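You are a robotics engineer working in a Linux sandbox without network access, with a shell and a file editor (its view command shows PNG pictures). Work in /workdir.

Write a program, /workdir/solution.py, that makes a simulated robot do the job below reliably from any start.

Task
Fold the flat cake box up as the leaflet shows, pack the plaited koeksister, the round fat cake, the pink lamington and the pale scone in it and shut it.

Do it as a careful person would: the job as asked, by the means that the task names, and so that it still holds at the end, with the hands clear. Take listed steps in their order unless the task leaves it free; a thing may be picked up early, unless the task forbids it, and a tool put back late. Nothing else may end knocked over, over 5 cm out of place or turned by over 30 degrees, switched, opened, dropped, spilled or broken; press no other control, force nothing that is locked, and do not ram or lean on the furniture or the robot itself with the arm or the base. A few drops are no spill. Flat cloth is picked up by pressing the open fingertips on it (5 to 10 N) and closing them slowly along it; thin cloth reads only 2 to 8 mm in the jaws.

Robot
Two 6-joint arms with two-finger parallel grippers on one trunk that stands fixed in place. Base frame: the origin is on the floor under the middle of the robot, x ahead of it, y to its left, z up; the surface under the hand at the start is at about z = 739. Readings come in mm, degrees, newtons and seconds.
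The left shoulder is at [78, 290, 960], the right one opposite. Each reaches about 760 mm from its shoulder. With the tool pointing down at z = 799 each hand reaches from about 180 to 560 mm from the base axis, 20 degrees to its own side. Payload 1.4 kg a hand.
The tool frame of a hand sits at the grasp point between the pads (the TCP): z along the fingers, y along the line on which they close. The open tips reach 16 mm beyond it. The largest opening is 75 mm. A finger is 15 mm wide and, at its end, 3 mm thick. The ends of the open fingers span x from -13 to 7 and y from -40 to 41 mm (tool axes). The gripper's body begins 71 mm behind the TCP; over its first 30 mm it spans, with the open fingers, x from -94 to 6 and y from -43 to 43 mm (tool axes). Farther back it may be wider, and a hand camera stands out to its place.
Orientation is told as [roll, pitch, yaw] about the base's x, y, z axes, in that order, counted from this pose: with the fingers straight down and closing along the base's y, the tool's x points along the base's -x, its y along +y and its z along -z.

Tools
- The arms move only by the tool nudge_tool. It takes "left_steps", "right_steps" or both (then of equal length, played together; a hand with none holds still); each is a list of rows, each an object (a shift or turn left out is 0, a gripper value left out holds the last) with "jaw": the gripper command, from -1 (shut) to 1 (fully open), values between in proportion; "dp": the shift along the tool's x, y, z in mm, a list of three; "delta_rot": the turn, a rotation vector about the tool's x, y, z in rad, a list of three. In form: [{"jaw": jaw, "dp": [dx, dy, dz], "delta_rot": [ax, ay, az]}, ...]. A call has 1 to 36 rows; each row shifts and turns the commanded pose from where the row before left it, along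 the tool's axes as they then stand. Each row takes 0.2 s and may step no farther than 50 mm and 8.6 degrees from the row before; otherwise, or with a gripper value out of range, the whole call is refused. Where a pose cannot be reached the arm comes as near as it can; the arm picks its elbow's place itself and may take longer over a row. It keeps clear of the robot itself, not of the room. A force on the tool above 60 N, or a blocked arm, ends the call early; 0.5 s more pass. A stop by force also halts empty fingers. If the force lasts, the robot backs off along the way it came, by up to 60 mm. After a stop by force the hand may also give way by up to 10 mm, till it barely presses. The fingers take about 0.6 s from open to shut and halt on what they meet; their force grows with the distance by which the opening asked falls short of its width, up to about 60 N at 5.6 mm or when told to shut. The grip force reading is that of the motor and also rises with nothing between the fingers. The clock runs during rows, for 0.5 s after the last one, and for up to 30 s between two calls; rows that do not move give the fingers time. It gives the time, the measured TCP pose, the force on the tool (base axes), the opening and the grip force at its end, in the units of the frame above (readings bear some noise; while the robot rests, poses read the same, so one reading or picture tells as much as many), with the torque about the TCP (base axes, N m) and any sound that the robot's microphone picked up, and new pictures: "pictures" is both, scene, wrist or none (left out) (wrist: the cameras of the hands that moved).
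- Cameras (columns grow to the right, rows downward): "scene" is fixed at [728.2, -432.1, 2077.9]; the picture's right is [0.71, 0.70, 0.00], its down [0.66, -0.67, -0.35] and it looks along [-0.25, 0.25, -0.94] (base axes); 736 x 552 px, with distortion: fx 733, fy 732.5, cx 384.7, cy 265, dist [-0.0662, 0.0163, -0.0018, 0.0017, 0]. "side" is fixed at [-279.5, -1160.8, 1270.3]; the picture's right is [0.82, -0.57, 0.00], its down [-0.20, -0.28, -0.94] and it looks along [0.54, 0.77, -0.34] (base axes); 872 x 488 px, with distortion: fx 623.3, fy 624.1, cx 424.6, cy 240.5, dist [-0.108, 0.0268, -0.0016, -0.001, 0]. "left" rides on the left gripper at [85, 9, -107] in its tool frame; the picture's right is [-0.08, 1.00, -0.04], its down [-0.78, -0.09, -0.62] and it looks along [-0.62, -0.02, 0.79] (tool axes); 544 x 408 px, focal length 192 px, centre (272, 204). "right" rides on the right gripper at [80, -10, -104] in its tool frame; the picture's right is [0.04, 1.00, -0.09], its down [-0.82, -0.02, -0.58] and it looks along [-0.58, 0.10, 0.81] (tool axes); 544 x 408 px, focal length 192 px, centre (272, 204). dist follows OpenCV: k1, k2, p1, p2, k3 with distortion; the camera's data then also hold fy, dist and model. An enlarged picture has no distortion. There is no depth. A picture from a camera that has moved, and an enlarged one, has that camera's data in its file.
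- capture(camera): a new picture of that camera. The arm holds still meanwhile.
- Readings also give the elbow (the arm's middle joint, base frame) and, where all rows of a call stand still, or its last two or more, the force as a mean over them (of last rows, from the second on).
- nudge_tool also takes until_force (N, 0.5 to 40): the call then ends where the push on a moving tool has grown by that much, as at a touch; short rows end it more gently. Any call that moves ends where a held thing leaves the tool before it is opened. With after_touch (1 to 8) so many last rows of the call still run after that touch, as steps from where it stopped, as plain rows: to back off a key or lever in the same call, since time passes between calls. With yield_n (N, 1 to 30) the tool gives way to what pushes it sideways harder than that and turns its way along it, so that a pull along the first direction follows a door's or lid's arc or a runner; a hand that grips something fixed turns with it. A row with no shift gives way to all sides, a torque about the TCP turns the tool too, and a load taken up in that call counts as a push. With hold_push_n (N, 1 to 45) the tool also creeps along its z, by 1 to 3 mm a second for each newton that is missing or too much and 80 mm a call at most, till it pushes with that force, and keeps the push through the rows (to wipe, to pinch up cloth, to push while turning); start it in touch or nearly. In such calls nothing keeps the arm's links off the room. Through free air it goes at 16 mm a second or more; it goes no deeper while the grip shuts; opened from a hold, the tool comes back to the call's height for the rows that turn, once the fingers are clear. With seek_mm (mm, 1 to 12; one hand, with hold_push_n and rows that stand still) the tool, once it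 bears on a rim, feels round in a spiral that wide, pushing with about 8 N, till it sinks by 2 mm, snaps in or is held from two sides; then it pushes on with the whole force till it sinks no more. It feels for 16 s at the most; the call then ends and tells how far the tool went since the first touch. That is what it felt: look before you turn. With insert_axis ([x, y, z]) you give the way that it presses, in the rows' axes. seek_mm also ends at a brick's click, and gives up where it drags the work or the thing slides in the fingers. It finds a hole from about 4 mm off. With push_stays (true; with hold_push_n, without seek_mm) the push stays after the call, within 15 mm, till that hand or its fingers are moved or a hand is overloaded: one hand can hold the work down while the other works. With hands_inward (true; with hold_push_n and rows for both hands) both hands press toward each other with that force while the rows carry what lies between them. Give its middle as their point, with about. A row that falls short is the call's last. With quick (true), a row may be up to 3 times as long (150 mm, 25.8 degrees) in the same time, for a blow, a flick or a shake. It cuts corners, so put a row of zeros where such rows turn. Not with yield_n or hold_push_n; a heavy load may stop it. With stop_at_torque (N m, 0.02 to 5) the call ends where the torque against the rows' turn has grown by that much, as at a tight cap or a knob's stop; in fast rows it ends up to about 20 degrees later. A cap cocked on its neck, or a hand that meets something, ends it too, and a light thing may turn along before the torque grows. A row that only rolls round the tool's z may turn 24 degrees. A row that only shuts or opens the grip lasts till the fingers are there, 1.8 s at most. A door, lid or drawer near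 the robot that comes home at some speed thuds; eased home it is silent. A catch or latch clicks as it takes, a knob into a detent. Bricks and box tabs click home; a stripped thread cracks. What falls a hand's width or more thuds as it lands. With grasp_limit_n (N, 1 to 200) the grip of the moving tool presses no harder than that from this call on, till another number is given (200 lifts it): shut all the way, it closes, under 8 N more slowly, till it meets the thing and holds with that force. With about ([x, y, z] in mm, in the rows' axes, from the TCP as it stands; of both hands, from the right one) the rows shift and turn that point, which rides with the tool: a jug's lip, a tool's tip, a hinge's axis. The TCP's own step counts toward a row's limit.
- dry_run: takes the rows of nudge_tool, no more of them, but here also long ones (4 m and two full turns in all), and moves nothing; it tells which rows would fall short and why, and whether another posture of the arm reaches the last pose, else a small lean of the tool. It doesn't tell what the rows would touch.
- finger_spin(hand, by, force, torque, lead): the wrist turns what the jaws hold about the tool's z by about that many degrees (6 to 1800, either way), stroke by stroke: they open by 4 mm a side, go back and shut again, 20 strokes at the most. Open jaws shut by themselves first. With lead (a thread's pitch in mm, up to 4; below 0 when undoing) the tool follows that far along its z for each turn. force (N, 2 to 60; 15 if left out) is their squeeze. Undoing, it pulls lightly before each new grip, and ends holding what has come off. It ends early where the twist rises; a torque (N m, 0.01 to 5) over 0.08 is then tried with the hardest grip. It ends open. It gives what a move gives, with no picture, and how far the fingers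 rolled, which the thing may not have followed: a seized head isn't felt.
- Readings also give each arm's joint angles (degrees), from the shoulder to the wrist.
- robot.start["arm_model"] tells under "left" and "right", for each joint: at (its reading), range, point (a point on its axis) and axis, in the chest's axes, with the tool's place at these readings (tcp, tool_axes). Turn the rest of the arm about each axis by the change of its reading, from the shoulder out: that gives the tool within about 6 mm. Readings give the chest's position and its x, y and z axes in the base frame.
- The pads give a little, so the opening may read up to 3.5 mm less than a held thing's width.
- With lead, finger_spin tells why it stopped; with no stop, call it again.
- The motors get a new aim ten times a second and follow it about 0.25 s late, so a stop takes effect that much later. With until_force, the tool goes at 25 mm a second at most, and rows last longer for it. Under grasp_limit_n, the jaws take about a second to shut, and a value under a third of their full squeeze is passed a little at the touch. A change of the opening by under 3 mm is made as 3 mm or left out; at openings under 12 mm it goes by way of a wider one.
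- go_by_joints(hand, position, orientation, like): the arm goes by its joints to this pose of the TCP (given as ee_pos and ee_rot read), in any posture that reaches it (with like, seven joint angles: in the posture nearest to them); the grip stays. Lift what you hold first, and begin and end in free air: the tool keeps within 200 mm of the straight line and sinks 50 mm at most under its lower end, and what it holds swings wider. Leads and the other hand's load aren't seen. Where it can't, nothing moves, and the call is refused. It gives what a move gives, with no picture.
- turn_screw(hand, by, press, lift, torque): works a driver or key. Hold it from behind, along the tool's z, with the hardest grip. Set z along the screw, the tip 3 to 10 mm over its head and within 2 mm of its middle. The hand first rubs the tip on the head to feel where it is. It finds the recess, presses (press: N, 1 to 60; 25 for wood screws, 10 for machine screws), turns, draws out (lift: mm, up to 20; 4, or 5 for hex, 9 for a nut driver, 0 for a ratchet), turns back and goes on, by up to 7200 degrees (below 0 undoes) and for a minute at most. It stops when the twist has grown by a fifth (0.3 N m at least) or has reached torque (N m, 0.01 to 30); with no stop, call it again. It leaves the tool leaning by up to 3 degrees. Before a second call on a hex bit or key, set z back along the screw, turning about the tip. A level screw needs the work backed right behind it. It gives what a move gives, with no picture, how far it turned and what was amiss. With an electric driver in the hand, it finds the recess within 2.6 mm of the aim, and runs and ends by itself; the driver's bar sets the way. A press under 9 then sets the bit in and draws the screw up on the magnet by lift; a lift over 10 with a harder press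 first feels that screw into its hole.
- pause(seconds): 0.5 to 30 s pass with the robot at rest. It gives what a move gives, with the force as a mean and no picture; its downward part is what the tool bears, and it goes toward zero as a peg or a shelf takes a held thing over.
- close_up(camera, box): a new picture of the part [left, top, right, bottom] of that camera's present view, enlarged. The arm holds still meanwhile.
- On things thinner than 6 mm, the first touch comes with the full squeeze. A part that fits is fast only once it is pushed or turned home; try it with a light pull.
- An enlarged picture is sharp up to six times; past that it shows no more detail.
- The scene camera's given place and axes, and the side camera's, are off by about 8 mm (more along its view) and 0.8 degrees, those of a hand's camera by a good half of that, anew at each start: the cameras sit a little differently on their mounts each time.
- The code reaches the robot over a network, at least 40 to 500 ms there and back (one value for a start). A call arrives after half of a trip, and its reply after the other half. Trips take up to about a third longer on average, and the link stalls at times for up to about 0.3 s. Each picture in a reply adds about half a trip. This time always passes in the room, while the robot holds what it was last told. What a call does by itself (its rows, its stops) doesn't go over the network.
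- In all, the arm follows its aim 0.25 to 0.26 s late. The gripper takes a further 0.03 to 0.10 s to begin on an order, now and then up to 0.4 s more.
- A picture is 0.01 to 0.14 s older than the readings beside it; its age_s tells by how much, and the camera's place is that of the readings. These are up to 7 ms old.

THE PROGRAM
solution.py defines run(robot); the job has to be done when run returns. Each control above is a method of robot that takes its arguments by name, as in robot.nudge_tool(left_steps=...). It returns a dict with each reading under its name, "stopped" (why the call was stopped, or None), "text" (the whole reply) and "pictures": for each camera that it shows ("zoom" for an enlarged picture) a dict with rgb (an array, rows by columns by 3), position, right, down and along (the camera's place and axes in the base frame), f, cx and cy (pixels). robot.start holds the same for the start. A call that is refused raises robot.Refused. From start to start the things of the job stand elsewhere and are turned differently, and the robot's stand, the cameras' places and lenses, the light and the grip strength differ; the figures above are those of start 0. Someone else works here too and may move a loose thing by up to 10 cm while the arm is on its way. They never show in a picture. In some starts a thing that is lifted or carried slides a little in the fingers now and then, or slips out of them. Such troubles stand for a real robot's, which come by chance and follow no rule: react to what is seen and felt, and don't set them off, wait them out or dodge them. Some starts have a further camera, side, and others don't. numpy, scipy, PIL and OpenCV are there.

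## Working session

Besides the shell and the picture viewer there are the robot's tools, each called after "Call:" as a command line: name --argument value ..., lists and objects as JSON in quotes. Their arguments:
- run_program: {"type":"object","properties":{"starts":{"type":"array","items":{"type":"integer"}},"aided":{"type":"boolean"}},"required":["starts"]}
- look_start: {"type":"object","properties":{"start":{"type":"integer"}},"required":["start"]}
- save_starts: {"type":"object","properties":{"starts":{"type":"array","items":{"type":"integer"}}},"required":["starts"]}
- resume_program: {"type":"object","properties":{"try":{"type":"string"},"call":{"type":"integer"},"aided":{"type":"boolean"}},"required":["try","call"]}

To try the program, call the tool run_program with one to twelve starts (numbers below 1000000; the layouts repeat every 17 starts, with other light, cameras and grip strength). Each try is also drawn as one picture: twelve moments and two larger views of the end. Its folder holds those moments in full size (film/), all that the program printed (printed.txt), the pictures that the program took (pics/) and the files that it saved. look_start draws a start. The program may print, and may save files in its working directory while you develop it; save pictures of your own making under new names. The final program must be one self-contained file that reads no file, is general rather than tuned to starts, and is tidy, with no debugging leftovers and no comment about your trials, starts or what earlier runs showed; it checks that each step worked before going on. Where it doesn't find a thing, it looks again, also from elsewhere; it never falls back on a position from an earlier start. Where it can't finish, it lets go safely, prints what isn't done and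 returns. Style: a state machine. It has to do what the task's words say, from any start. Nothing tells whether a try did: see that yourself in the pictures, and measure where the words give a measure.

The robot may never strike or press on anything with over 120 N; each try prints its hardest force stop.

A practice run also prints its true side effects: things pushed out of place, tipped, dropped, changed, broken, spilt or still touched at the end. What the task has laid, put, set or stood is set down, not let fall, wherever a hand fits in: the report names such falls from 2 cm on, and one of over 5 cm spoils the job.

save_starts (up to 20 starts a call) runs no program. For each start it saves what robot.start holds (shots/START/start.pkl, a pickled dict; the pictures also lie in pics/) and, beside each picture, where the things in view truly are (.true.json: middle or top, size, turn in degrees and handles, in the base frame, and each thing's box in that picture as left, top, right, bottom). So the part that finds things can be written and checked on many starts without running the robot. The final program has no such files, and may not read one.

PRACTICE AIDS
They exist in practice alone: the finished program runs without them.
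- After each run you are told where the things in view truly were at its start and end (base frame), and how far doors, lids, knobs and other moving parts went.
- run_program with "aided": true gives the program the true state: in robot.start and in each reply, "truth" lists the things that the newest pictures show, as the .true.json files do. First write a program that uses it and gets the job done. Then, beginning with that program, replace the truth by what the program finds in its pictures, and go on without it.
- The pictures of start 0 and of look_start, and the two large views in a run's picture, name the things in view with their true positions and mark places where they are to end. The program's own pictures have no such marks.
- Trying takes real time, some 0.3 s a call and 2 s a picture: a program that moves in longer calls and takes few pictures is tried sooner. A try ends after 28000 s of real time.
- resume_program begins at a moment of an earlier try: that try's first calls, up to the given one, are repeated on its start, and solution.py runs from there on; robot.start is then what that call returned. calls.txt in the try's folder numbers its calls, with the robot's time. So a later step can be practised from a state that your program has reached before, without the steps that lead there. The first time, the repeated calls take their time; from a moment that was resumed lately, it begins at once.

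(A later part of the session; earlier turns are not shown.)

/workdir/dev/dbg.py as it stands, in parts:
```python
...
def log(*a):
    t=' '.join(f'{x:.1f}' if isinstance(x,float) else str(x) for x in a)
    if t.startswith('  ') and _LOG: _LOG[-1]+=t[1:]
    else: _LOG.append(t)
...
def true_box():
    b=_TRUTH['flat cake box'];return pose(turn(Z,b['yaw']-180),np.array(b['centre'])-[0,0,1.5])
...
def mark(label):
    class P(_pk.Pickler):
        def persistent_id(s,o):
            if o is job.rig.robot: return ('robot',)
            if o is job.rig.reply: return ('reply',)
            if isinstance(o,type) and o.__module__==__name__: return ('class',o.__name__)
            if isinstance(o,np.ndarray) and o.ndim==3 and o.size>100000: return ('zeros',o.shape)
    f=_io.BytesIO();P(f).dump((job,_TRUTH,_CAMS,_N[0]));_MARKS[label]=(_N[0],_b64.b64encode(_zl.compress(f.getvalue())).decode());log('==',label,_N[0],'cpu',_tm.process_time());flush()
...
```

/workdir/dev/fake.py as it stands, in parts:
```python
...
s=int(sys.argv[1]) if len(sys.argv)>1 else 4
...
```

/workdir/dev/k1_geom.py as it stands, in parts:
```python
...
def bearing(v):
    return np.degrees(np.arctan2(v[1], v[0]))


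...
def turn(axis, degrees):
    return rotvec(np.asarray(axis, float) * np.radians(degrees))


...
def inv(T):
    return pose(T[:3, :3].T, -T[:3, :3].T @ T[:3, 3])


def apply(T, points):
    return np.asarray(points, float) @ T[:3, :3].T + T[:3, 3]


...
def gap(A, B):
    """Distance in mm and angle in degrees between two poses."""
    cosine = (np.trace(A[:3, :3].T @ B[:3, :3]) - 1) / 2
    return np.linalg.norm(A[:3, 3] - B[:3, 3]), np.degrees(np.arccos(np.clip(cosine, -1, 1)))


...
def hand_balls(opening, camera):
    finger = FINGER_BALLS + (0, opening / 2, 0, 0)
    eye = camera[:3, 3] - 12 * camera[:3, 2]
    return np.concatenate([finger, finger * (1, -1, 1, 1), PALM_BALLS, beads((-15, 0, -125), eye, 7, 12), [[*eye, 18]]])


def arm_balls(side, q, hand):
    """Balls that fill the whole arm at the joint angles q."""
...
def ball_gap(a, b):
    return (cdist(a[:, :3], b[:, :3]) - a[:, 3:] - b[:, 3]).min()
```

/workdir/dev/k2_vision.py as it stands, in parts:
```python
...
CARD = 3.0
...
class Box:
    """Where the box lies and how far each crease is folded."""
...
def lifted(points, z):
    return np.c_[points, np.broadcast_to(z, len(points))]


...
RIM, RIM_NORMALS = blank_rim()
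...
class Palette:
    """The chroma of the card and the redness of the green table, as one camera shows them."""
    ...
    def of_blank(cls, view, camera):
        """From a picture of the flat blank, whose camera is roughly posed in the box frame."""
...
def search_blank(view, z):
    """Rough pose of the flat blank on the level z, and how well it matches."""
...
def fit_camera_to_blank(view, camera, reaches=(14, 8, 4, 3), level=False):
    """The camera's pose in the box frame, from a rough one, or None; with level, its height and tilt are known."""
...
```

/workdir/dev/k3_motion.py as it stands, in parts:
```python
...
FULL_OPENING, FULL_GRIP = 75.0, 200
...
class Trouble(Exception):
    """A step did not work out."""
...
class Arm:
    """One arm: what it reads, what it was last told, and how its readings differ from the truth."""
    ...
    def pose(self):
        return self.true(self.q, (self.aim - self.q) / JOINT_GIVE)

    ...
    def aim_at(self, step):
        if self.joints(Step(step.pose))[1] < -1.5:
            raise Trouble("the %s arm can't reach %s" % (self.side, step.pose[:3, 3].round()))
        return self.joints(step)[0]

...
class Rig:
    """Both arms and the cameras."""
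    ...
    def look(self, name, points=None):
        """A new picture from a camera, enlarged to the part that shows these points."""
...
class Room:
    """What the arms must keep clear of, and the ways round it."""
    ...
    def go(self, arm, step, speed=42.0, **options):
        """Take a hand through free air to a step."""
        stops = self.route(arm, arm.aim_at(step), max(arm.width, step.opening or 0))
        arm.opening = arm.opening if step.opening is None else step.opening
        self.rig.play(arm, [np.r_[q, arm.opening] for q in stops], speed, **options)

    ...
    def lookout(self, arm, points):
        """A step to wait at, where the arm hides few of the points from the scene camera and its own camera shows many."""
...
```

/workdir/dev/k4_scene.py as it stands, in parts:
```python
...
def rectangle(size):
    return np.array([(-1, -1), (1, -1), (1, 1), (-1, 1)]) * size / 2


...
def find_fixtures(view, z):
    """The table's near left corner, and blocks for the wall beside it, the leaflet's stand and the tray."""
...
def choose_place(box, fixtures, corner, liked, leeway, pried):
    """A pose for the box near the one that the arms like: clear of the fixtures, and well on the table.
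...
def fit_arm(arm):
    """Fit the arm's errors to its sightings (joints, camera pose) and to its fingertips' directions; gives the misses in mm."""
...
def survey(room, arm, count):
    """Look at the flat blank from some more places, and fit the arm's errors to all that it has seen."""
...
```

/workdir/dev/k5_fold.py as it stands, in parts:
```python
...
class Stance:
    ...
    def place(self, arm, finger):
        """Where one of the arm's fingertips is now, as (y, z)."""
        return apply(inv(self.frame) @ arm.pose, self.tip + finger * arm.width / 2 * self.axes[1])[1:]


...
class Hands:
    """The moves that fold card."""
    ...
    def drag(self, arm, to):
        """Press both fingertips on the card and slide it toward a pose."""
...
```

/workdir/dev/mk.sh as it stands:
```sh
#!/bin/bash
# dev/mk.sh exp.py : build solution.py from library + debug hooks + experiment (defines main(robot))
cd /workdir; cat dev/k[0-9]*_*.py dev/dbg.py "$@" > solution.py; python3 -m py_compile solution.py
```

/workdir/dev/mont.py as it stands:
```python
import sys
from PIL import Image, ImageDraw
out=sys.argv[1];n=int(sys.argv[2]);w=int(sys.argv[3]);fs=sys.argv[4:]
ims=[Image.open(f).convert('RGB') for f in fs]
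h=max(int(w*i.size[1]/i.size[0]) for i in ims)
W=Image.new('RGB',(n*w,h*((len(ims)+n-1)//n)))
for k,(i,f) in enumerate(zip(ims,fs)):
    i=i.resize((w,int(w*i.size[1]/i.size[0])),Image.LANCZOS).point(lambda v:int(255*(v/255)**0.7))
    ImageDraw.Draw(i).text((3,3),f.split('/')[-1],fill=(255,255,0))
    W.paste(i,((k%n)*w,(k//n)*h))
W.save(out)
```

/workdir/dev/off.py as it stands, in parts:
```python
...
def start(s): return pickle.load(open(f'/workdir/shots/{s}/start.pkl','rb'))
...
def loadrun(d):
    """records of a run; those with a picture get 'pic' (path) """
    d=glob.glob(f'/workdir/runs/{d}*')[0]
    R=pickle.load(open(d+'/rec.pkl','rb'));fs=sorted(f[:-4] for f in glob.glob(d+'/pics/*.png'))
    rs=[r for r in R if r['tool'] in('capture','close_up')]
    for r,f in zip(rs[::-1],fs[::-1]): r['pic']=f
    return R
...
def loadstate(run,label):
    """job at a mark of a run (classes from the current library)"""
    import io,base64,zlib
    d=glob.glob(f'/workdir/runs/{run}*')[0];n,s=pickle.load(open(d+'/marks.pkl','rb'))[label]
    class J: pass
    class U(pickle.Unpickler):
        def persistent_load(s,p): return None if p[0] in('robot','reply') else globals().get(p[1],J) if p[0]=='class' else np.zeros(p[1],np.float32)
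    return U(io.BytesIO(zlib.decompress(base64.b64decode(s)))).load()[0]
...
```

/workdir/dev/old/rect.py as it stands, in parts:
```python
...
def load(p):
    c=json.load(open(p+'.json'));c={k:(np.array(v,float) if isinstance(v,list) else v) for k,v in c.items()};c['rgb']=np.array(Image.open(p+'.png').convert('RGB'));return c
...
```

```bash
cd /workdir; cat > dev/k7_job.py <<'E'


# ---------------------------------------------------------------- the job

FOLDING_PLACE, PACKING_PLACE = (418.0, -240.0), (400.0, -150.0)


class Job:
    """The state machine. Each state is a method that does one step, checks it, and gives the next state."""

    def __init__(self, robot):
        self.rig = Rig(robot)
        self.left, self.right = self.rig.left, self.rig.right
        self.box = Box(pose(p=(*FOLDING_PLACE, TABLE_Z)))
        self.room = Room(self.rig, self.box)
        self.hands = Hands(self.rig, self.room, self.box)
        self.corner = self.place = None

    def stand_aside(self, points):
        for arm in (self.right, self.left):
            step = self.room.lookout(arm, points)
            if np.abs(arm.aim_at(step) - arm.aim).max() > 8:
                self.room.go(arm, step, rest=1, grasp_limit_n=FULL_GRIP)

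    def around_box(self, margin=0.0):
        return apply(self.box.pose, lifted(RIM[::6] + margin * RIM_NORMALS[::6], CARD))

    def see_blank(self):
        """Find the flat blank anew; tells whether it lies as it was thought to."""
        self.stand_aside(self.around_box())
        view = self.rig.look("scene", self.around_box(110))
        camera = fit_camera_to_blank(view, inv(search_blank(view, self.box.pose[2, 3])[0]) @ view.pose, level=True)
        if camera is None:
            raise Trouble("the flat box isn't to be seen")
        before, self.box.pose = self.box.pose, view.pose @ inv(camera)
        log('blank',self.box.pose[:3,3],bearing(self.box.pose[:,0]))
        return np.less(gap(before, self.box.pose), (1.5, 0.5)).all()

    def look_over(self):
        self.stand_aside(np.array(list(itertools.product(range(270, 700, 70), range(-560, 400, 80), [TABLE_Z]))))
        scene, whole = self.rig.cameras["scene"], self.rig.look("scene")
        self.box.pose = search_blank(whole, TABLE_Z)[0]
        view = self.rig.look("scene", self.around_box(45))
        camera = fit_camera_to_blank(view, inv(self.box.pose) @ view.pose)
        if camera is None:
            raise Trouble("the flat box isn't to be seen")
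        seen = view.pose @ inv(camera)
        self.box.pose = pose(turn(Z, bearing(seen[:, 0])), (*seen[:2, 3], (2 * TABLE_Z + seen[2, 3]) / 3))
        whole.pose = scene.pose = self.box.pose @ camera
        whole.palette = scene.palette = Palette.of_blank(view, camera)
        self.corner, self.room.fixtures = find_fixtures(whole, self.box.pose[2, 3])
        self.place = choose_place(self.box, self.room.fixtures, self.corner, pose(p=(*FOLDING_PLACE, self.box.pose[2, 3])),
                                  (14, 50, 6), (-137, 0))
        log('place',self.place[:3,3],bearing(self.place[:,0]))
        return self.learn_roughly

    def learn(self, arm, count):
        """Have an arm see the blank from so many places; what it saw while the blank was moved doesn't count."""
        kept = list(arm.sightings)
        survey(self.room, arm, count - len(kept))
        if not self.see_blank():
            arm.sightings = kept
            fit_arm(arm)
        return len(arm.sightings) >= 0.75 * count

    def learn_roughly(self):
        return self.lay_out if self.learn(self.right, 4) else self.learn_roughly

    def lay_out(self):
        if np.less(gap(self.box.pose, self.place), (9, 3)).all():
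            return self.learn_right
        self.hands.drag(self.right, self.place)
        self.box.pose = self.place
        self.see_blank()
        return self.lay_out

    def learn_right(self):
        return self.learn_left if self.learn(self.right, 12) else self.learn_right

    def learn_left(self):
        return self.fold_sides if self.learn(self.left, 10) else self.learn_left

    def fold_sides(self):
        self.stand_aside(apply(self.room.fixtures["tray"].pose, lifted(rectangle(TRAY_SIZE), 0)))
        self.rig.look("scene", apply(self.room.fixtures["tray"].pose, lifted(rectangle(TRAY_SIZE + 200), 0)))
        self.rig.look("left", apply(self.room.fixtures["tray"].pose, lifted(rectangle(TRAY_SIZE), 0)))
        return None
E
cat > dev/x5.py <<'E'
def main(robot):
    global job
    if not _STATE: job=Job(robot);job.next='look_over';job.count={}
    while job.next:
        n=job.next;job.count[n]=job.count.get(n,0)+1
        if job.count[n]>LIMIT.get(n,4): print('gave up',n);break
        try: s=getattr(job,n)();job.next=s and s.__name__
        except Trouble as e: log('TROUBLE',e);print(n,'trouble:',e)
        if n=='look_over' and _TRUTH: job.W=job.box.pose@inv(true_box());log('W',apply(job.W,true_box()[:3,3])-true_box()[:3,3],bearing(job.W[:,0]))
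        if job.next!=n: mark(n)
        if n==STOP and job.next!=n: break
LIMIT={};STOP=None
E
dev/mk.sh dev/x5.py && time python3 dev/fake.py 4; head -30 /tmp/fake/log.txt
```

```text
gave up learn_roughly
#1 t2 r[-220 -164 203] F[0 0 0] w75 |428,-132 y1
#2 t5 l[-146 355 205] F[-1 0 0] w75 rim 344 350
tray 7.8 leaf 8.7
place [ 413.8 -240.   741.2] 0.0
W [ 13.  -14.1   7.7] 0.5
== look_over 4 cpu 1.9
#5 t7 r[-26 -12 142] F[0 0 0] w75
#7 t10 r[-26 -134 145] F[0 0 0] w75
#9 t14 r[74 -134 142] F[0 0 0] w75
#11 t19 r[73 77 76] F[0 0 0] w75
#13 t22 r[-161 -68 205] F[0 0 0] w75
#14 t25 l[-187 286 204] F[-1 0 0] w75 rim 343 346
blank [ 441.  -146.1  741.2] 1.5
#16 t27 r[-25 -14 142] F[0 0 0] w75
#18 t31 r[-26 -134 145] F[0 0 0] w75
#20 t34 r[74 -134 142] F[0 0 0] w75
#22 t39 r[73 77 76] F[0 0 0] w75
#24 t42 r[-161 -68 205] F[0 0 0] w75 rim 343 346
blank [ 441.  -146.1  741.2] 1.5
#26 t44 r[-25 -14 142] F[0 0 0] w75
#28 t48 r[-26 -134 145] F[0 0 0] w75
#30 t51 r[74 -134 142] F[0 0 0] w75
#32 t56 r[73 77 76] F[0 0 0] w75
#34 t59 r[-161 -68 205] F[0 0 0] w75 rim 343 346
blank [ 441.  -146.1  741.2] 1.5
#36 t61 r[-25 -14 142] F[0 0 0] w75
#38 t65 r[-26 -134 145] F[0 0 0] w75
#40 t68 r[74 -134 142] F[0 0 0] w75
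#42 t73 r[73 77 76] F[0 0 0] w75
#44 t76 r[-161 -68 205] F[0 0 0] w75 rim 343 346
real	0m5.611s
user	0m5.454s
sys	0m0.170s
```

Call:
run_program --starts '[1,3,5,9,11,12]' --aided true

```text
start 1: the program ran to its end; ended at 23 s after 13 calls; force stops 0; side effects: none; picture: runs/047_start1/film.png
truly, at the start (base frame, mm): flat cake box middle [426.0, -342.0, 749.0], turned -172.0 degrees; plaited koeksister middle [651.0, 99.0, 761.0], turned -180.0 degrees; flat cake box inside top [427.0, -344.0, 751.0], turned -172.0 degrees; round fat cake middle [747.0, -108.0, 766.0], turned -147.0 degrees; pink lamington middle [719.0, -52.0, 766.0], turned -142.0 degrees; pale scone middle [674.0, 20.0, 766.0], turned 75.0 degrees; flat cake box right front ear middle [301.0, -251.0, 749.0], turned to -0.0 degrees (shut 90.0, open 0.0); flat cake box front wall middle [412.0, -236.0, 749.0], turned to -0.0 degrees (shut 90.0, open 0.0); flat cake box wall top middle [408.0, -207.0, 749.0], turned to -0.0 degrees (shut 90.0, open 0.0); flat cake box inner wall middle [404.0, -179.0, 749.0], turned to -0.0 degrees (shut 90.0, open 0.0); flat cake box right side middle [315.0, -358.0, 749.0], turned to 0.0 degrees (shut 90.0, open 0.0); flat cake box left front ear middle [523.0, -220.0, 749.0], turned to -0.0 degrees (shut 90.0, open 0.0); flat cake box right back ear middle [330.0, -463.0, 749.0], turned to 0.0 degrees (shut 90.0, open 0.0); flat cake box left side middle [538.0, -327.0, 749.0], turned to 0.0 degrees (shut 90.0, open 0.0); flat cake box back wall middle [441.0, -448.0, 749.0], turned to -0.0 degrees (shut 90.0, open 0.0); flat cake box left back ear middle [552.0, -433.0, 749.0], turned to 0.0 degrees (shut 90.0, open 0.0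)
truly, at the end (base frame, mm): flat cake box middle [426.0, -342.0, 749.0], turned -172.0 degrees; plaited koeksister middle [651.0, 99.0, 761.0], turned -180.0 degrees; flat cake box inside top [427.0, -344.0, 751.0], turned -172.0 degrees; round fat cake middle [747.0, -108.0, 766.0], turned -147.0 degrees; pink lamington middle [719.0, -52.0, 766.0], turned -142.0 degrees; pale scone middle [674.0, 20.0, 766.0], turned 75.0 degrees; flat cake box right front ear middle [301.0, -251.0, 749.0], turned to -0.0 degrees (shut 90.0, open 0.0); flat cake box right side middle [315.0, -358.0, 749.0], turned to 0.0 degrees (shut 90.0, open 0.0); flat cake box front wall middle [412.0, -236.0, 749.0], turned to -0.0 degrees (shut 90.0, open 0.0); flat cake box wall top middle [408.0, -207.0, 749.0], turned to -0.0 degrees (shut 90.0, open 0.0); flat cake box inner wall middle [404.0, -179.0, 749.0], turned to -0.0 degrees (shut 90.0, open 0.0); flat cake box right back ear middle [330.0, -463.0, 749.0], turned to 0.0 degrees (shut 90.0, open 0.0); flat cake box back wall middle [441.0, -448.0, 749.0], turned to -0.0 degrees (shut 90.0, open 0.0); flat cake box left front ear middle [523.0, -220.0, 749.0], turned to -0.0 degrees (shut 90.0, open 0.0); flat cake box left side middle [538.0, -327.0, 749.0], turned to 0.0 degrees (shut 90.0, open 0.0); flat cake box right lid wing middle [355.0, -567.0, 749.0], turned to 0.0 degrees (shut 90.0, open 0.0)
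truly, parts that move: flat cake box right front ear turns from 90 (shut) to 0 (open) degrees: -0 at the start, -0 to -0 on the way, -0 at the end; flat cake box front wall turns from 90 (shut) to 0 (open) degrees: -0 at the start, -0 to -0 on the way, -0 at the end; flat cake box wall top turns from 90 (shut) to 0 (open) degrees: -0 at the start, -0 to -0 on the way, -0 at the end; flat cake box inner wall turns from 90 (shut) to 0 (open) degrees: -0 at the start, -0 to -0 on the way, -0 at the end; flat cake box right side turns from 90 (shut) to 0 (open) degrees: 0 at the start, 0 to 0 on the way, 0 at the end; flat cake box left front ear turns from 90 (shut) to 0 (open) degrees: -0 at the start, -0 to -0 on the way, -0 at the end; flat cake box right back ear turns from 90 (shut) to 0 (open) degrees: 0 at the start, 0 to 0 on the way, 0 at the end; flat cake box left side turns from 90 (shut) to 0 (open) degrees: 0 at the start, 0 to 0 on the way, 0 at the end
learn_roughly trouble: the left arm has no room to stand aside
learn_roughly trouble: the left arm has no room to stand aside
learn_roughly trouble: the left arm has no room to stand aside
learn_roughly trouble: the left arm has no room to stand aside
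gave up learn_roughly

start 3: the program ran to its end; ended at 68 s after 41 calls; force stops 0; side effects: none; picture: runs/047_start3/film.png
truly, at the start (base frame, mm): flat cake box middle [473.0, -204.0, 741.0], turned 153.0 degrees; plaited koeksister middle [720.0, 63.0, 753.0], turned -69.0 degrees; flat cake box inside top [473.0, -206.0, 742.0], turned 153.0 degrees; round fat cake middle [653.0, 80.0, 757.0], turned 106.0 degrees; pink lamington middle [593.0, 143.0, 758.0], turned -46.0 degrees; pale scone middle [519.0, 159.0, 756.0], turned -23.0 degrees; flat cake box right back ear middle [325.0, -249.0, 741.0], turned to 0.0 degrees (shut 90.0, open 0.0); flat cake box right side middle [373.0, -154.0, 741.0], turned to 0.0 degrees (shut 90.0, open 0.0); flat cake box back wall middle [425.0, -300.0, 741.0], turned to -0.0 degrees (shut 90.0, open 0.0); flat cake box right lid wing middle [287.0, -348.0, 741.0], turned to 0.0 degrees (shut 90.0, open 0.0); flat cake box lid middle [379.0, -391.0, 741.0], turned to 0.0 degrees (shut 90.0, open 0.0); flat cake box right front ear middle [422.0, -58.0, 741.0], turned to -0.0 degrees (shut 90.0, open 0.0); flat cake box front wall middle [522.0, -108.0, 741.0], turned to -0.0 degrees (shut 90.0, open 0.0); flat cake box left back ear middle [525.0, -350.0, 741.0], turned to 0.0 degrees (shut 90.0, open 0.0); flat cake box left side middle [574.0, -255.0, 741.0], turned to -0.0 degrees (shut 90.0, open 0.0); flat cake box wall top middle [534.0, -83.0, 741.0], turned to -0.0 degrees (shut 90.0, open 0.0)
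truly, at the end (base frame, mm): flat cake box middle [416.0, -244.0, 741.0], turned 162.0 degrees; plaited koeksister middle [720.0, 63.0, 753.0], turned -69.0 degrees; flat cake box inside top [416.0, -246.0, 742.0], turned 162.0 degrees; round fat cake middle [653.0, 80.0, 757.0], turned 106.0 degrees; pink lamington middle [593.0, 143.0, 758.0], turned -46.0 degrees; pale scone middle [519.0, 159.0, 756.0], turned -23.0 degrees; flat cake box right lid wing middle [253.0, -414.0, 741.0], turned to 0.0 degrees (shut 90.0, open 0.0); flat cake box right back ear middle [277.0, -311.0, 741.0], turned to 0.0 degrees (shut 90.0, open 0.0); flat cake box lid middle [351.0, -443.0, 741.0], turned to 0.0 degrees (shut 90.0, open 0.0); flat cake box back wall middle [383.0, -346.0, 741.0], turned to -0.0 degrees (shut 90.0, open 0.0); flat cake box lid flap middle [320.0, -535.0, 741.0], turned to 0.0 degrees (shut 90.0, open 0.0); flat cake box right side middle [310.0, -209.0, 741.0], turned to 0.0 degrees (shut 90.0, open 0.0); flat cake box left lid wing middle [446.0, -478.0, 741.0], turned to 0.0 degrees (shut 90.0, open 0.0); flat cake box left back ear middle [489.0, -381.0, 741.0], turned to 0.0 degrees (shut 90.0, open 0.0); flat cake box left side middle [523.0, -279.0, 741.0], turned to 0.0 degrees (shut 90.0, open 0.0); flat cake box right front ear middle [344.0, -107.0, 741.0], turned to 0.0 degrees (shut 90.0, open 0.0)
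truly, parts that move: flat cake box right back ear turns from 90 (shut) to 0 (open) degrees: 0 at the start, 0 to 0 on the way, 0 at the end; flat cake box right side turns from 90 (shut) to 0 (open) degrees: 0 at the start, 0 to 0 on the way, 0 at the end; flat cake box back wall turns from 90 (shut) to 0 (open) degrees: -0 at the start, -0 to -0 on the way, -0 at the end; flat cake box right lid wing turns from 90 (shut) to 0 (open) degrees: 0 at the start, 0 to 0 on the way, 0 at the end; flat cake box lid turns from 90 (shut) to 0 (open) degrees: 0 at the start, 0 to 0 on the way, 0 at the end; flat cake box right front ear turns from 90 (shut) to 0 (open) degrees: -0 at the start, -0 to -0 on the way, 0 at the end; flat cake box front wall turns from 90 (shut) to 0 (open) degrees: -0 at the start, -0 to -0 on the way, 0 at the end; flat cake box left back ear turns from 90 (shut) to 0 (open) degrees: 0 at the start, 0 to 0 on the way, 0 at the end
gave up lay_out

start 5: the program ran to its end; ended at 6 s after 4 calls; force stops 0; side effects: none; picture: runs/047_start5/film.png
truly, at the start (base frame, mm): flat cake box middle [360.0, -262.0, 742.0], turned 174.0 degrees; plaited koeksister middle [382.0, 193.0, 755.0], turned -163.0 degrees; flat cake box inside top [360.0, -264.0, 744.0], turned 174.0 degrees; round fat cake middle [399.0, 135.0, 759.0], turned 60.0 degrees; pink lamington middle [387.0, 46.0, 758.0], turned 20.0 degrees; pale scone middle [406.0, -16.0, 758.0], turned 128.0 degrees; flat cake box front wall middle [372.0, -155.0, 742.0], turned to -0.0 degrees (shut 90.0, open 0.0); flat cake box wall top middle [376.0, -127.0, 742.0], turned to -0.0 degrees (shut 90.0, open 0.0); flat cake box right front ear middle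 [261.0, -142.0, 742.0], turned to -0.0 degrees (shut 90.0, open 0.0); flat cake box right side middle [249.0, -249.0, 742.0], turned to 0.0 degrees (shut 90.0, open 0.0); flat cake box inner wall middle [379.0, -98.0, 742.0], turned to -0.0 degrees (shut 90.0, open 0.0); flat cake box left front ear middle [484.0, -168.0, 742.0], turned to -0.0 degrees (shut 90.0, open 0.0); flat cake box left side middle [472.0, -274.0, 742.0], turned to 0.0 degrees (shut 90.0, open 0.0); flat cake box back wall middle [348.0, -368.0, 742.0], turned to -0.0 degrees (shut 90.0, open 0.0); flat cake box right back ear middle [237.0, -355.0, 742.0], turned to 0.0 degrees (shut 90.0, open 0.0); flat cake box left back ear middle [460.0, -380.0, 742.0], turned to 0.0 degrees (shut 90.0, open 0.0)
truly, at the end (base frame, mm): flat cake box middle [360.0, -262.0, 742.0], turned 174.0 degrees; plaited koeksister middle [382.0, 193.0, 755.0], turned -163.0 degrees; flat cake box inside top [360.0, -264.0, 744.0], turned 174.0 degrees; round fat cake middle [399.0, 135.0, 759.0], turned 60.0 degrees; pink lamington middle [387.0, 46.0, 758.0], turned 20.0 degrees; pale scone middle [406.0, -16.0, 758.0], turned 128.0 degrees; flat cake box right side middle [249.0, -249.0, 742.0], turned to 0.0 degrees (shut 90.0, open 0.0); flat cake box right back ear middle [237.0, -355.0, 742.0], turned to 0.0 degrees (shut 90.0, open 0.0); flat cake box right front ear middle [261.0, -142.0, 742.0], turned to -0.0 degrees (shut 90.0, open 0.0); flat cake box back wall middle [348.0, -368.0, 742.0], turned to -0.0 degrees (shut 90.0, open 0.0); flat cake box right lid wing middle [235.0, -462.0, 742.0], turned to 0.0 degrees (shut 90.0, open 0.0); flat cake box front wall middle [372.0, -155.0, 742.0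], turned to -0.0 degrees (shut 90.0, open 0.0); flat cake box lid middle [337.0, -470.0, 742.0], turned to 0.0 degrees (shut 90.0, open 0.0); flat cake box wall top middle [376.0, -127.0, 742.0], turned to -0.0 degrees (shut 90.0, open 0.0); flat cake box inner wall middle [379.0, -98.0, 742.0], turned to -0.0 degrees (shut 90.0, open 0.0); flat cake box left side middle [472.0, -274.0, 742.0], turned to 0.0 degrees (shut 90.0, open 0.0)
truly, parts that move: flat cake box front wall turns from 90 (shut) to 0 (open) degrees: -0 at the start, -0 to -0 on the way, -0 at the end; flat cake box wall top turns from 90 (shut) to 0 (open) degrees: -0 at the start, -0 to -0 on the way, -0 at the end; flat cake box right front ear turns from 90 (shut) to 0 (open) degrees: -0 at the start, -0 to -0 on the way, -0 at the end; flat cake box right side turns from 90 (shut) to 0 (open) degrees: 0 at the start, 0 to 0 on the way, 0 at the end; flat cake box inner wall turns from 90 (shut) to 0 (open) degrees: -0 at the start, -0 to -0 on the way, -0 at the end; flat cake box left front ear turns from 90 (shut) to 0 (open) degrees: -0 at the start, -0 to -0 on the way, -0 at the end; flat cake box left side turns from 90 (shut) to 0 (open) degrees: 0 at the start, 0 to 0 on the way, 0 at the end; flat cake box back wall turns from 90 (shut) to 0 (open) degrees: -0 at the start, -0 to -0 on the way, -0 at the end
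look_over trouble: the right arm stopped: out of reach
look_over trouble: the right arm stopped: out of reach
look_over trouble: the right arm stopped: out of reach
look_over trouble: the right arm stopped: out of reach
gave up look_over

start 9: the program ran to its end; ended at 72 s after 40 calls; force stops 0; side effects: none; picture: runs/047_start9/film.png
truly, at the start (base frame, mm): flat cake box middle [323.0, -163.0, 738.0], turned 175.0 degrees; plaited koeksister middle [558.0, 93.0, 752.0], turned 124.0 degrees; flat cake box inside top [323.0, -165.0, 740.0], turned 175.0 degrees; round fat cake middle [331.0, 75.0, 754.0], turned -180.0 degrees; pink lamington middle [393.0, 84.0, 755.0], turned 104.0 degrees; pale scone middle [469.0, 88.0, 754.0], turned 149.0 degrees; flat cake box left side middle [434.0, -174.0, 738.0], turned to 0.0 degrees (shut 90.0, open 0.0); flat cake box front wall middle [333.0, -56.0, 738.0], turned to -0.0 degrees (shut 90.0, open 0.0); flat cake box back wall middle [313.0, -270.0, 738.0], turned to -0.0 degrees (shut 90.0, open 0.0); flat cake box left front ear middle [444.0, -67.0, 738.0], turned to -0.0 degrees (shut 90.0, open 0.0); flat cake box left back ear middle [424.0, -280.0, 738.0], turned to 0.0 degrees (shut 90.0, open 0.0); flat cake box wall top middle [336.0, -28.0, 738.0], turned to -0.0 degrees (shut 90.0, open 0.0); flat cake box right side middle [211.0, -153.0, 738.0], turned to 0.0 degrees (shut 90.0, open 0.0); flat cake box inner wall middle [338.0, 1.0, 738.0], turned to -0.0 degrees (shut 90.0, open 0.0); flat cake box right front ear middle [221.0, -46.0, 738.0], turned to -0.0 degrees (shut 90.0, open 0.0); flat cake box right back ear middle [201.0, -259.0, 738.0], turned to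 0.0 degrees (shut 90.0, open 0.0)
truly, at the end (base frame, mm): flat cake box middle [410.0, -223.0, 738.0], turned 171.0 degrees; plaited koeksister middle [558.0, 93.0, 752.0], turned 124.0 degrees; flat cake box inside top [410.0, -225.0, 740.0], turned 171.0 degrees; round fat cake middle [331.0, 75.0, 754.0], turned -180.0 degrees; pink lamington middle [393.0, 84.0, 755.0], turned 104.0 degrees; pale scone middle [469.0, 88.0, 754.0], turned 149.0 degrees; flat cake box right lid wing middle [278.0, -418.0, 738.0], turned to 0.0 degrees (shut 90.0, open 0.0); enamel cake tray middle [448.0, 88.0, 743.0], turned 86.0 degrees; flat cake box right back ear middle [284.0, -312.0, 738.0], turned to 0.0 degrees (shut 90.0, open 0.0); flat cake box right side middle [300.0, -206.0, 738.0], turned to 0.0 degrees (shut 90.0, open 0.0); flat cake box lid middle [379.0, -430.0, 738.0], turned to 0.0 degrees (shut 90.0, open 0.0); flat cake box back wall middle [394.0, -329.0, 738.0], turned to -0.0 degrees (shut 90.0, open 0.0); flat cake box lid flap middle [364.0, -526.0, 738.0], turned to 0.0 degrees (shut 90.0, open 0.0); flat cake box right front ear middle [316.0, -100.0, 738.0], turned to 0.0 degrees (shut 90.0, open 0.0); flat cake box inner wall middle [435.0, -61.0, 738.0], turned to 0.0 degrees (shut 90.0, open 0.0); flat cake box wall top middle [431.0, -89.0, 738.0], turned to 0.0 degrees (shut 90.0, open 0.0)
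truly, parts that move: flat cake box left side turns from 90 (shut) to 0 (open) degrees: 0 at the start, 0 to 0 on the way, 0 at the end; flat cake box front wall turns from 90 (shut) to 0 (open) degrees: -0 at the start, -0 to -0 on the way, 0 at the end; flat cake box back wall turns from 90 (shut) to 0 (open) degrees: -0 at the start, -0 to -0 on the way, -0 at the end; flat cake box left front ear turns from 90 (shut) to 0 (open) degrees: -0 at the start, -0 to -0 on the way, 0 at the end; flat cake box left back ear turns from 90 (shut) to 0 (open) degrees: 0 at the start, 0 to 0 on the way, 0 at the end; flat cake box wall top turns from 90 (shut) to 0 (open) degrees: -0 at the start, -0 to -0 on the way, 0 at the end; flat cake box right side turns from 90 (shut) to 0 (open) degrees: 0 at the start, 0 to 0 on the way, 0 at the end; flat cake box inner wall turns from 90 (shut) to 0 (open) degrees: -0 at the start, -0 to -0 on the way, 0 at the end
gave up lay_out

start 11: the program ran to its end; ended at 69 s after 41 calls; force stops 0; side effects: none; picture: runs/047_start11/film.png
truly, at the start (base frame, mm): flat cake box middle [319.0, -180.0, 744.0], turned 174.0 degrees; plaited koeksister middle [436.0, 146.0, 757.0], turned -55.0 degrees; flat cake box inside top [319.0, -182.0, 745.0], turned 174.0 degrees; round fat cake middle [459.0, 204.0, 760.0], turned 74.0 degrees; pink lamington middle [543.0, 244.0, 759.0], turned -170.0 degrees; pale scone middle [608.0, 321.0, 760.0], turned -160.0 degrees; flat cake box front wall middle [330.0, -74.0, 744.0], turned to -0.0 degrees (shut 90.0, open 0.0); flat cake box wall top middle [333.0, -45.0, 744.0], turned to -0.0 degrees (shut 90.0, open 0.0); flat cake box inner wall middle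 [336.0, -17.0, 744.0], turned to -0.0 degrees (shut 90.0, open 0.0); flat cake box right front ear middle [219.0, -62.0, 744.0], turned to -0.0 degrees (shut 90.0, open 0.0); flat cake box left front ear middle [441.0, -85.0, 744.0], turned to -0.0 degrees (shut 90.0, open 0.0); flat cake box right side middle [208.0, -169.0, 744.0], turned to -0.0 degrees (shut 90.0, open 0.0); flat cake box left side middle [431.0, -192.0, 744.0], turned to -0.0 degrees (shut 90.0, open 0.0); flat cake box back wall middle [308.0, -287.0, 744.0], turned to -0.0 degrees (shut 90.0, open 0.0); flat cake box right back ear middle [197.0, -275.0, 744.0], turned to 0.0 degrees (shut 90.0, open 0.0); flat cake box left back ear middle [420.0, -298.0, 744.0], turned to 0.0 degrees (shut 90.0, open 0.0)
truly, at the end (base frame, mm): flat cake box middle [400.0, -266.0, 744.0], turned 173.0 degrees; plaited koeksister middle [436.0, 146.0, 757.0], turned -55.0 degrees; flat cake box inside top [400.0, -267.0, 745.0], turned 173.0 degrees; round fat cake middle [459.0, 204.0, 760.0], turned 74.0 degrees; pink lamington middle [543.0, 244.0, 759.0], turned -170.0 degrees; pale scone middle [608.0, 321.0, 760.0], turned -160.0 degrees; flat cake box right side middle [288.0, -252.0, 744.0], turned to 0.0 degrees (shut 90.0, open 0.0); flat cake box right front ear middle [302.0, -145.0, 744.0], turned to 0.0 degrees (shut 90.0, open 0.0); flat cake box front wall middle [413.0, -159.0, 744.0], turned to 0.0 degrees (shut 90.0, open 0.0); flat cake box right back ear middle [275.0, -358.0, 744.0], turned to 0.0 degrees (shut 90.0, open 0.0); flat cake box wall top middle [417.0, -131.0, 744.0], turned to 0.0 degrees (shut 90.0, open 0.0); flat cake box inner wall middle [420.0, -102.0, 744.0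], turned to 0.0 degrees (shut 90.0, open 0.0); flat cake box back wall middle [386.0, -372.0, 744.0], turned to 0.0 degrees (shut 90.0, open 0.0); flat cake box left side middle [511.0, -280.0, 744.0], turned to 0.0 degrees (shut 90.0, open 0.0); flat cake box left front ear middle [524.0, -173.0, 744.0], turned to 0.0 degrees (shut 90.0, open 0.0); flat cake box right lid wing middle [272.0, -464.0, 744.0], turned to 0.0 degrees (shut 90.0, open 0.0)
truly, parts that move: flat cake box front wall turns from 90 (shut) to 0 (open) degrees: -0 at the start, -0 to -0 on the way, 0 at the end; flat cake box wall top turns from 90 (shut) to 0 (open) degrees: -0 at the start, -0 to -0 on the way, 0 at the end; flat cake box inner wall turns from 90 (shut) to 0 (open) degrees: -0 at the start, -0 to -0 on the way, 0 at the end; flat cake box right front ear turns from 90 (shut) to 0 (open) degrees: -0 at the start, -0 to -0 on the way, 0 at the end; flat cake box left front ear turns from 90 (shut) to 0 (open) degrees: -0 at the start, -0 to -0 on the way, 0 at the end; flat cake box right side turns from 90 (shut) to 0 (open) degrees: -0 at the start, -0 to -0 on the way, 0 at the end; flat cake box left side turns from 90 (shut) to 0 (open) degrees: -0 at the start, -0 to -0 on the way, 0 at the end; flat cake box back wall turns from 90 (shut) to 0 (open) degrees: -0 at the start, -0 to -0 on the way, 0 at the end
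gave up lay_out

start 12: the program ran to its end; ended at 5 s after 4 calls; force stops 0; side effects: none; picture: runs/047_start12/film.png
truly, at the start (base frame, mm): flat cake box middle [463.0, -175.0, 735.0], turned -163.0 degrees; plaited koeksister middle [635.0, 110.0, 747.0], turned 127.0 degrees; flat cake box inside top [464.0, -177.0, 736.0], turned -163.0 degrees; round fat cake middle [691.0, 167.0, 752.0], turned -79.0 degrees; pink lamington middle [712.0, 267.0, 751.0], turned 123.0 degrees; pale scone middle [787.0, 286.0, 750.0], turned 163.0 degrees; flat cake box right front ear middle [325.0, -104.0, 735.0], turned to -0.0 degrees (shut 90.0, open 0.0); flat cake box front wall middle [433.0, -72.0, 735.0], turned to -0.0 degrees (shut 90.0, open 0.0); flat cake box wall top middle [424.0, -44.0, 735.0], turned to -0.0 degrees (shut 90.0, open 0.0); flat cake box right side middle [356.0, -207.0, 735.0], turned to 0.0 degrees (shut 90.0, open 0.0); flat cake box inner wall middle [416.0, -17.0, 735.0], turned to -0.0 degrees (shut 90.0, open 0.0); flat cake box left front ear middle [540.0, -40.0, 735.0], turned to -0.0 degrees (shut 90.0, open 0.0); flat cake box right back ear middle [386.0, -309.0, 735.0], turned to 0.0 degrees (shut 90.0, open 0.0); flat cake box back wall middle [494.0, -278.0, 735.0], turned to -0.0 degrees (shut 90.0, open 0.0); flat cake box left side middle [571.0, -143.0, 735.0], turned to 0.0 degrees (shut 90.0, open 0.0); flat cake box left back ear middle [601.0, -246.0, 735.0], turned to 0.0 degrees (shut 90.0, open 0.0)
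truly, at the end (base frame, mm): flat cake box middle [463.0, -175.0, 735.0], turned -163.0 degrees; plaited koeksister middle [635.0, 110.0, 747.0], turned 127.0 degrees; flat cake box inside top [464.0, -177.0, 736.0], turned -163.0 degrees; round fat cake middle [691.0, 167.0, 752.0], turned -79.0 degrees; pink lamington middle [712.0, 267.0, 751.0], turned 123.0 degrees; pale scone middle [787.0, 286.0, 750.0], turned 163.0 degrees; flat cake box right side middle [356.0, -207.0, 735.0], turned to 0.0 degrees (shut 90.0, open 0.0); flat cake box right back ear middle [386.0, -309.0, 735.0], turned to 0.0 degrees (shut 90.0, open 0.0); flat cake box right front ear middle [325.0, -104.0, 735.0], turned to -0.0 degrees (shut 90.0, open 0.0); flat cake box right lid wing middle [426.0, -408.0, 735.0], turned to 0.0 degrees (shut 90.0, open 0.0); flat cake box inner wall middle [416.0, -17.0, 735.0], turned to -0.0 degrees (shut 90.0, open 0.0); flat cake box back wall middle [494.0, -278.0, 735.0], turned to -0.0 degrees (shut 90.0, open 0.0); flat cake box wall top middle [424.0, -44.0, 735.0], turned to -0.0 degrees (shut 90.0, open 0.0); flat cake box front wall middle [433.0, -72.0, 735.0], turned to -0.0 degrees (shut 90.0, open 0.0); flat cake box lid middle [523.0, -376.0, 735.0], turned to 0.0 degrees (shut 90.0, open 0.0); flat cake box left front ear middle [540.0, -40.0, 735.0], turned to -0.0 degrees (shut 90.0, open 0.0)
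truly, parts that move: flat cake box right front ear turns from 90 (shut) to 0 (open) degrees: -0 at the start, -0 to -0 on the way, -0 at the end; flat cake box front wall turns from 90 (shut) to 0 (open) degrees: -0 at the start, -0 to -0 on the way, -0 at the end; flat cake box wall top turns from 90 (shut) to 0 (open) degrees: -0 at the start, -0 to -0 on the way, -0 at the end; flat cake box right side turns from 90 (shut) to 0 (open) degrees: 0 at the start, 0 to 0 on the way, 0 at the end; flat cake box inner wall turns from 90 (shut) to 0 (open) degrees: -0 at the start, -0 to -0 on the way, -0 at the end; flat cake box left front ear turns from 90 (shut) to 0 (open) degrees: -0 at the start, -0 to -0 on the way, -0 at the end; flat cake box right back ear turns from 90 (shut) to 0 (open) degrees: 0 at the start, 0 to 0 on the way, 0 at the end; flat cake box back wall turns from 90 (shut) to 0 (open) degrees: -0 at the start, -0 to -0 on the way, -0 at the end
look_over trouble: the right arm stopped: out of reach
look_over trouble: the right arm stopped: out of reach
look_over trouble: the right arm stopped: out of reach
look_over trouble: the right arm stopped: out of reach
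gave up look_over
```

```bash
cd /workdir; for s in 5 1; do echo == $s; cat runs/047_start$s/log.txt | head -14 | cut -c1-160; done;  echo == 3; cut -c1-120 runs/047_start3/log.txt; python3 - <<'E'
import pickle,numpy as np
np.set_printoptions(suppress=True,precision=1)
for s in (5,12):
    R=pickle.load(open(f'/workdir/runs/047_start{s}/rec.pkl','rb'));print(R[0]['text'][:420].replace('\n',' '),R[0]['arms']['right']['q'],R[0]['arms']['right']['aim'])
E
```

```text
== 5
#1 t2 r[-130 -40 213] F[1 3 4] w75 |360,-262 y-6 !right hand out of reach, approached as far as the arm can: row 5 (row 5: the arm
TROUBLE the right arm stopped: out of reach
W [58.  22.  -1.5] 6.0
#2 t3 r[-130 -41 212] F[0 2 0] w75 !right hand out of reach, approached as far as the arm can: row 1 (row 1: the arm
TROUBLE the right arm stopped: out of reach
W [58.  22.  -1.5] 6.0
#3 t4 r[-130 -41 212] F[0 0 1] w75 !right hand out of reach, approached as far as the arm can: row 1 (row 1: the arm
TROUBLE the right arm stopped: out of reach
W [58.  22.  -1.5] 6.0
#4 t6 r[-130 -41 212] F[1 1 1] w75 !right hand out of reach, approached as far as the arm can: row 1 (row 1: the arm
TROUBLE the right arm stopped: out of reach
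W [58.  22.  -1.5] 6.0
== end 4 cpu 0.9
== 1
#1 t2 r[-135 161 192] F[1 -1 1] w75 |426,-342 y8
#2 t4 l[-69 578 193] F[1 -2 1] w75 rim 365 371
tray 7.2 leaf 8.0
place [ 418. -240.  740.] 0.0
W [-22.7  14.8  -7.5] -0.5
== look_over 4 cpu 1.6
#5 t8 r[39 108 60] F[-2 0 0] w75 rim 153 158
#7 t12 r[-62 -102 64] F[-2 3 0] w75 rim 238 240
#9 t17 r[-62 -101 130] F[1 -2 0] w75 rim 161 159
#11 t19 r[-63 108 127] F[0 -3 -4] w75 rim 204 209
fit right [0.5 0.1 0.1 0.4] 0
#13 t23 r[-159 85 182] F[1 1 -2] w75
TROUBLE the left arm has no room to stand aside
fit right [0.5 0.1 0.1 0.4] 0
== 3
#1 t2 r[-182 -90 199] F[3 1 2] w75 |473,-204 y-27
#2 t5 l[-371 210 199] F[0 0 1] w75 rim 293 299
tray 6.9 leaf 8.1
place [ 418.  -240.   738.5] 0.0
W [ 3.8  4.2 -1. ] 0.7
== look_over 4 cpu 1.6
#5 t8 r[-36 8 70] F[-1 -2 -1] w75 rim 179 185 tips True
#8 t12 r[-38 -115 134] F[2 -1 0] w75 rim 186 192
#10 t16 r[62 -114 134] F[-7 1 1] w75 rim 183 187
#12 t21 r[60 184 135] F[-2 -4 -1] w75 rim 171 175
fit right [1.  1.4 0.8 1.7] 1
#14 t24 r[-171 -74 192] F[1 2 1] w75
#15 t25 l[-368 291 275] F[1 -1 -1] w75 rim 303 306
blank [ 476.8 -199.8  738.5] -26.3
== learn_roughly 16 cpu 2.9
#17 t28 r[-20 6 31] F[-8 -6 1] w75
#18 t29 r[-24 2 1] F[-1 -1 6] w75 |474,-205 y-27
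#19 t32 r[-37 -30 2] F[3 1 8] w75 |439,-229 y-22
#20 t33 r[-36 -31 27] F[1 1 -1] w75 |438,-229 y-22
#21 t35 r[-78 -204 192] F[2 0 1] w75
#22 t39 l[-330 278 196] F[-2 1 -1] w75 rim 250 253
blank [ 442.3 -224.8  738.5] -21.3
#24 t41 r[-18 2 26] F[-6 -5 1] w75
#25 t43 r[-20 1 1] F[-3 -2 6] w75
#26 t45 r[-27 -10 1] F[3 3 4] w75 |423,-241 y-20
#27 t46 r[-27 -9 26] F[0 0 -1] w75
#28 t48 r[-75 -183 190] F[2 1 1] w75 rim 247 250
blank [ 427.  -236.5  738.5] -19.2
#30 t51 r[-19 4 29] F[-6 -4 0] w75
#31 t52 r[-21 2 1] F[6 2 6] w75
#32 t54 r[-28 -6 1] F[3 4 6] w75 |419,-243 y-19
#33 t56 r[-29 -6 28] F[-3 -1 -2] w75 |418,-243 y-19
#34 t58 r[-75 -180 194] F[1 0 1] w75 rim 238 241
blank [ 422.5 -238.7  738.5] -18.4
#36 t61 r[-19 4 28] F[-6 -3 2] w75
#37 t62 r[-21 3 1] F[-4 -3 6] w75
#38 t64 r[-29 -5 1] F[2 3 5] w75 |416,-244 y-18
#39 t65 r[-28 -4 27] F[4 3 -4] w75
#40 t68 r[-78 -178 191] F[2 0 1] w75 rim 235 238
blank [ 420.5 -239.8  738.5] -17.9
== end 41 cpu 4.7
t: 1.9 left_ee_pos: [284.2, 427.8, 996.9] left_ee_rot: [0.8, 0.1, 0.1] left_wrist_force: [0.8, 0.4, 0.6] left_moment: [0.01, 0.01, 0.0] left_width: 75.0 left_grasp_force: 0.1 left_joint angles: [-25.1, 5.3, 0.0, 95.3, 79.2, 90.8, -24.9] left_elbow: [99.9, 318.9, 1223.0] right_ee_pos: [221.5, -288.6, 967.4] right_ee_rot: [1.2, -25.9, -0.2] right_wrist_force: [1.4, 2.4, 3.8] right_moment: [0.03, -0.04, -0.08] right_wid [  3.6 -40.7 134.7  60.1   0.5   3.4] [  0.  -51.2 142.4  58.3   0.    0. ]
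t: 2.2 left_ee_pos: [335.3, 210.1, 990.3] left_ee_rot: [0.2, 0.0, 0.0] left_wrist_force: [-0.1, 0.2, 0.7] left_moment: [0.02, 0.0, -0.02] left_width: 75.1 left_grasp_force: 0.1 left_joint angles: [15.8, 13.2, 0.0, 87.5, 79.4, 90.2, 15.8] left_elbow: [137.0, 278.0, 1217.1] right_ee_pos: [221.4, -281.5, 966.5] right_ee_rot: [2.4, -26.4, -0.4] right_wrist_force: [1.2, 1.3, 1.2] right_moment: [-0.06, 0.05, -0.02] right_w [  5.3 -41.3 135.3  59.5   0.1   5.1] [  0.  -51.2 142.4  58.3   0.    0. ]
```

```bash
cd /workdir; python3 - <<'E'
exec(open('/workdir/dev/off.py').read())
R=pickle.load(open(f'/workdir/runs/047_start5/rec.pkl','rb'));print([l for l in R[0]['text'].split('\n') if 'reach' in l])
q=R[0]['arms']['right']['q'];a=Arm('right',start(5));b=arm_balls('right',q,hand_balls(75,a.mount));n=len(hand_balls(75,a.mount))
print(ball_gap(b[:n],b[-8:]))
for s in (3,9,11):
    R=loadrun(f'047_start{s}')
    for r in R:
        if r['tool']=='nudge_tool' and r['n']<24:
            a=r['arms']['right'];print(s,r['n'],np.round(a['aim']-a['q'],2),np.round(a['lead'],2))
    if s==9: break
j=loadstate('047_start1','look_over');print(j.corner[:3,3],bearing(j.corner[:,0]))
E
grep -E "fit|place|blank|W " runs/047_start9/log.txt runs/047_start11/log.txt | cut -d: -f2
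python3 dev/mont.py pics/m.png 3 500 runs/047_start1/pics/003*.png runs/047_start9/pics/003*.png runs/047_start11/pics/003*.png $(ls runs/047_start3/pics/*zoom.png | tail -1) $(ls runs/047_start9/pics/*zoom.png | tail -1) $(ls runs/047_start11/pics/*zoom.png | tail -1)
```

```text
["right hand out of reach, approached as far as the arm can: row 5 (row 5: the arm would meet the robot's body; short by 26.0 mm and 5.0 degrees)"]
-2.651640219405671
3 1 [-0.52 -0.19  0.11  0.25 -0.67 -0.79] [ 0.1  -0.37  0.25 -0.25  0.27 -0.2 ]
3 2 [-0.55 -0.2   0.12  0.25 -0.69 -0.82] [ 0.1  -0.37  0.25 -0.25  0.27 -0.2 ]
3 5 [-0.05 -0.4   0.74 -0.08 -0.01  0.12] [-0.1   0.37 -0.25 -0.25 -0.08 -0.11]
3 8 [-0.19  0.47 -0.4   0.28 -0.32 -0.2 ] [-0.1  -0.37  0.25 -0.25 -0.27 -0.2 ]
3 10 [-0.06 -0.06  0.17 -0.33 -0.23 -0.03] [-0.1   0.37 -0.25  0.25 -0.27  0.2 ]
3 12 [ 0.24  1.09 -1.82  1.24  0.33  0.29] [ 0.1   0.37 -0.25 -0.25  0.27  0.2 ]
3 14 [ 0.08 -0.59  0.83 -0.52  0.17 -0.03] [ 0.1  -0.37  0.25  0.25 -0.27 -0.2 ]
3 15 [ 0.06 -0.61  0.82 -0.5   0.16 -0.06] [ 0.1  -0.37  0.25  0.25 -0.27 -0.2 ]
3 17 [ 0.01  0.28  0.56 -0.77  0.07  0.05] [-0.1   0.37 -0.25 -0.25 -0.27 -0.2 ]
3 18 [ 0.17  1.84 -0.1  -0.72  0.67  0.22] [-0.08  0.37  0.25 -0.25  0.27 -0.18]
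3 19 [ 0.11  1.67  1.01  1.32  1.05 -0.07] [-0.1  -0.37  0.25 -0.25 -0.27 -0.2 ]
3 20 [ 0.36  0.29 -0.37  0.21  0.41  0.26] [-0.1  -0.37 -0.25  0.25 -0.27 -0.11]
3 21 [ 0.29 -0.19  0.29 -0.13  0.28  0.27] [-0.1  -0.37  0.25  0.25 -0.27 -0.2 ]
3 22 [ 0.29 -0.19  0.29 -0.13  0.28  0.27] [-0.1  -0.37  0.25  0.25 -0.27 -0.2 ]
9 1 [-0.42  0.28 -0.31  0.92 -0.22 -0.83] [-0.1  -0.37  0.25 -0.25 -0.27 -0.2 ]
9 2 [-0.42  0.28 -0.31  0.92 -0.22 -0.83] [-0.1  -0.37  0.25 -0.25 -0.27 -0.2 ]
9 5 [-0.21 -0.08 -0.3   0.21 -0.13 -0.42] [ 0.1   0.37 -0.25 -0.25  0.27  0.2 ]
9 7 [ 0.04  0.14 -0.25  0.23 -0.16 -0.03] [-0.1   0.37 -0.25  0.25 -0.27 -0.2 ]
9 9 [-0.32 -0.09  0.23 -0.08 -0.04 -0.  ] [ 0.1   0.37 -0.25  0.25  0.27  0.2 ]
9 11 [-0.12 -0.16  0.19 -0.01 -0.05 -0.13] [ 0.1  -0.37  0.25 -0.25  0.27  0.2 ]
9 13 [-0.22  0.74 -0.34  0.29 -0.16 -0.35] [-0.1  -0.37  0.25 -0.25 -0.27 -0.2 ]
9 14 [-0.22  0.78 -0.37  0.34 -0.17 -0.47] [-0.1  -0.37  0.25 -0.25 -0.27 -0.2 ]
9 16 [-0.35 -0.3   0.    0.42  0.21 -0.34] [ 0.1   0.37 -0.25 -0.25  0.27  0.2 ]
9 17 [-0.25  0.34  0.24 -0.39  0.56 -0.23] [ 0.1   0.37  0.25 -0.25  0.27  0.2 ]
9 18 [-0.24  0.49  0.3  -2.58  1.64 -0.3 ] [-0.1   0.37 -0.25  0.25 -0.25 -0.2 ]
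9 19 [-0.08  0.15 -0.21 -0.01  0.23 -0.08] [ 0.08 -0.37 -0.25  0.25 -0.27  0.18]
9 20 [-0.24  0.15  0.02  0.07 -0.38 -0.2 ] [-0.1  -0.37  0.25  0.25 -0.19 -0.2 ]
9 21 [-0.24  0.15  0.02  0.07 -0.38 -0.2 ] [-0.1  -0.37  0.25  0.25 -0.19 -0.2 ]
9 23 [-0.36 -0.56  0.15  0.45  0.19 -0.27] [ 0.1   0.37 -0.25 -0.25 -0.27  0.2 ]
place [ 418.  -240.   739.6] 0.0
W [  1.4 -18.2   3.1] 0.2
fit right [0.4 0.3 0.9 1.1] 0
blank [ 324.3 -181.3  739.6] -4.8
blank [ 396.5 -227.4  739.6] -11.2
blank [ 418.1 -242.1  739.6] -9.8
blank [ 419.4 -239.5  739.6] -9.6
blank [ 412.5 -240.4  739.6] -8.1
place [ 401.2 -240.   741.1] 0.0
W [-3.1 28.4 -1.4] 0.4
fit right [1.3 1.4 1.  0.8] 1
blank [ 316.  -151.6  741.1] -5.5
blank [ 356.4 -195.7  741.1] -5.9
blank [ 380.6 -220.3  741.1] -6.3
blank [ 392.3 -231.7  741.1] -6.7
blank [ 396.7 -236.1  741.1] -7.0Traceback (most recent call last):
  File "<stdin>", line 11, in <module>
  File "<string>", line 29, in loadstate
KeyError: 'look_over'
Traceback (most recent call last):
  File "/workdir/dev/mont.py", line 4, in <module>
    ims=[Image.open(f).convert('RGB') for f in fs]
         ~~~~~~~~~~^^^
FileNotFoundError: [Errno 2] No such file or directory: 'runs/047_start9/pics/003*.png'
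```

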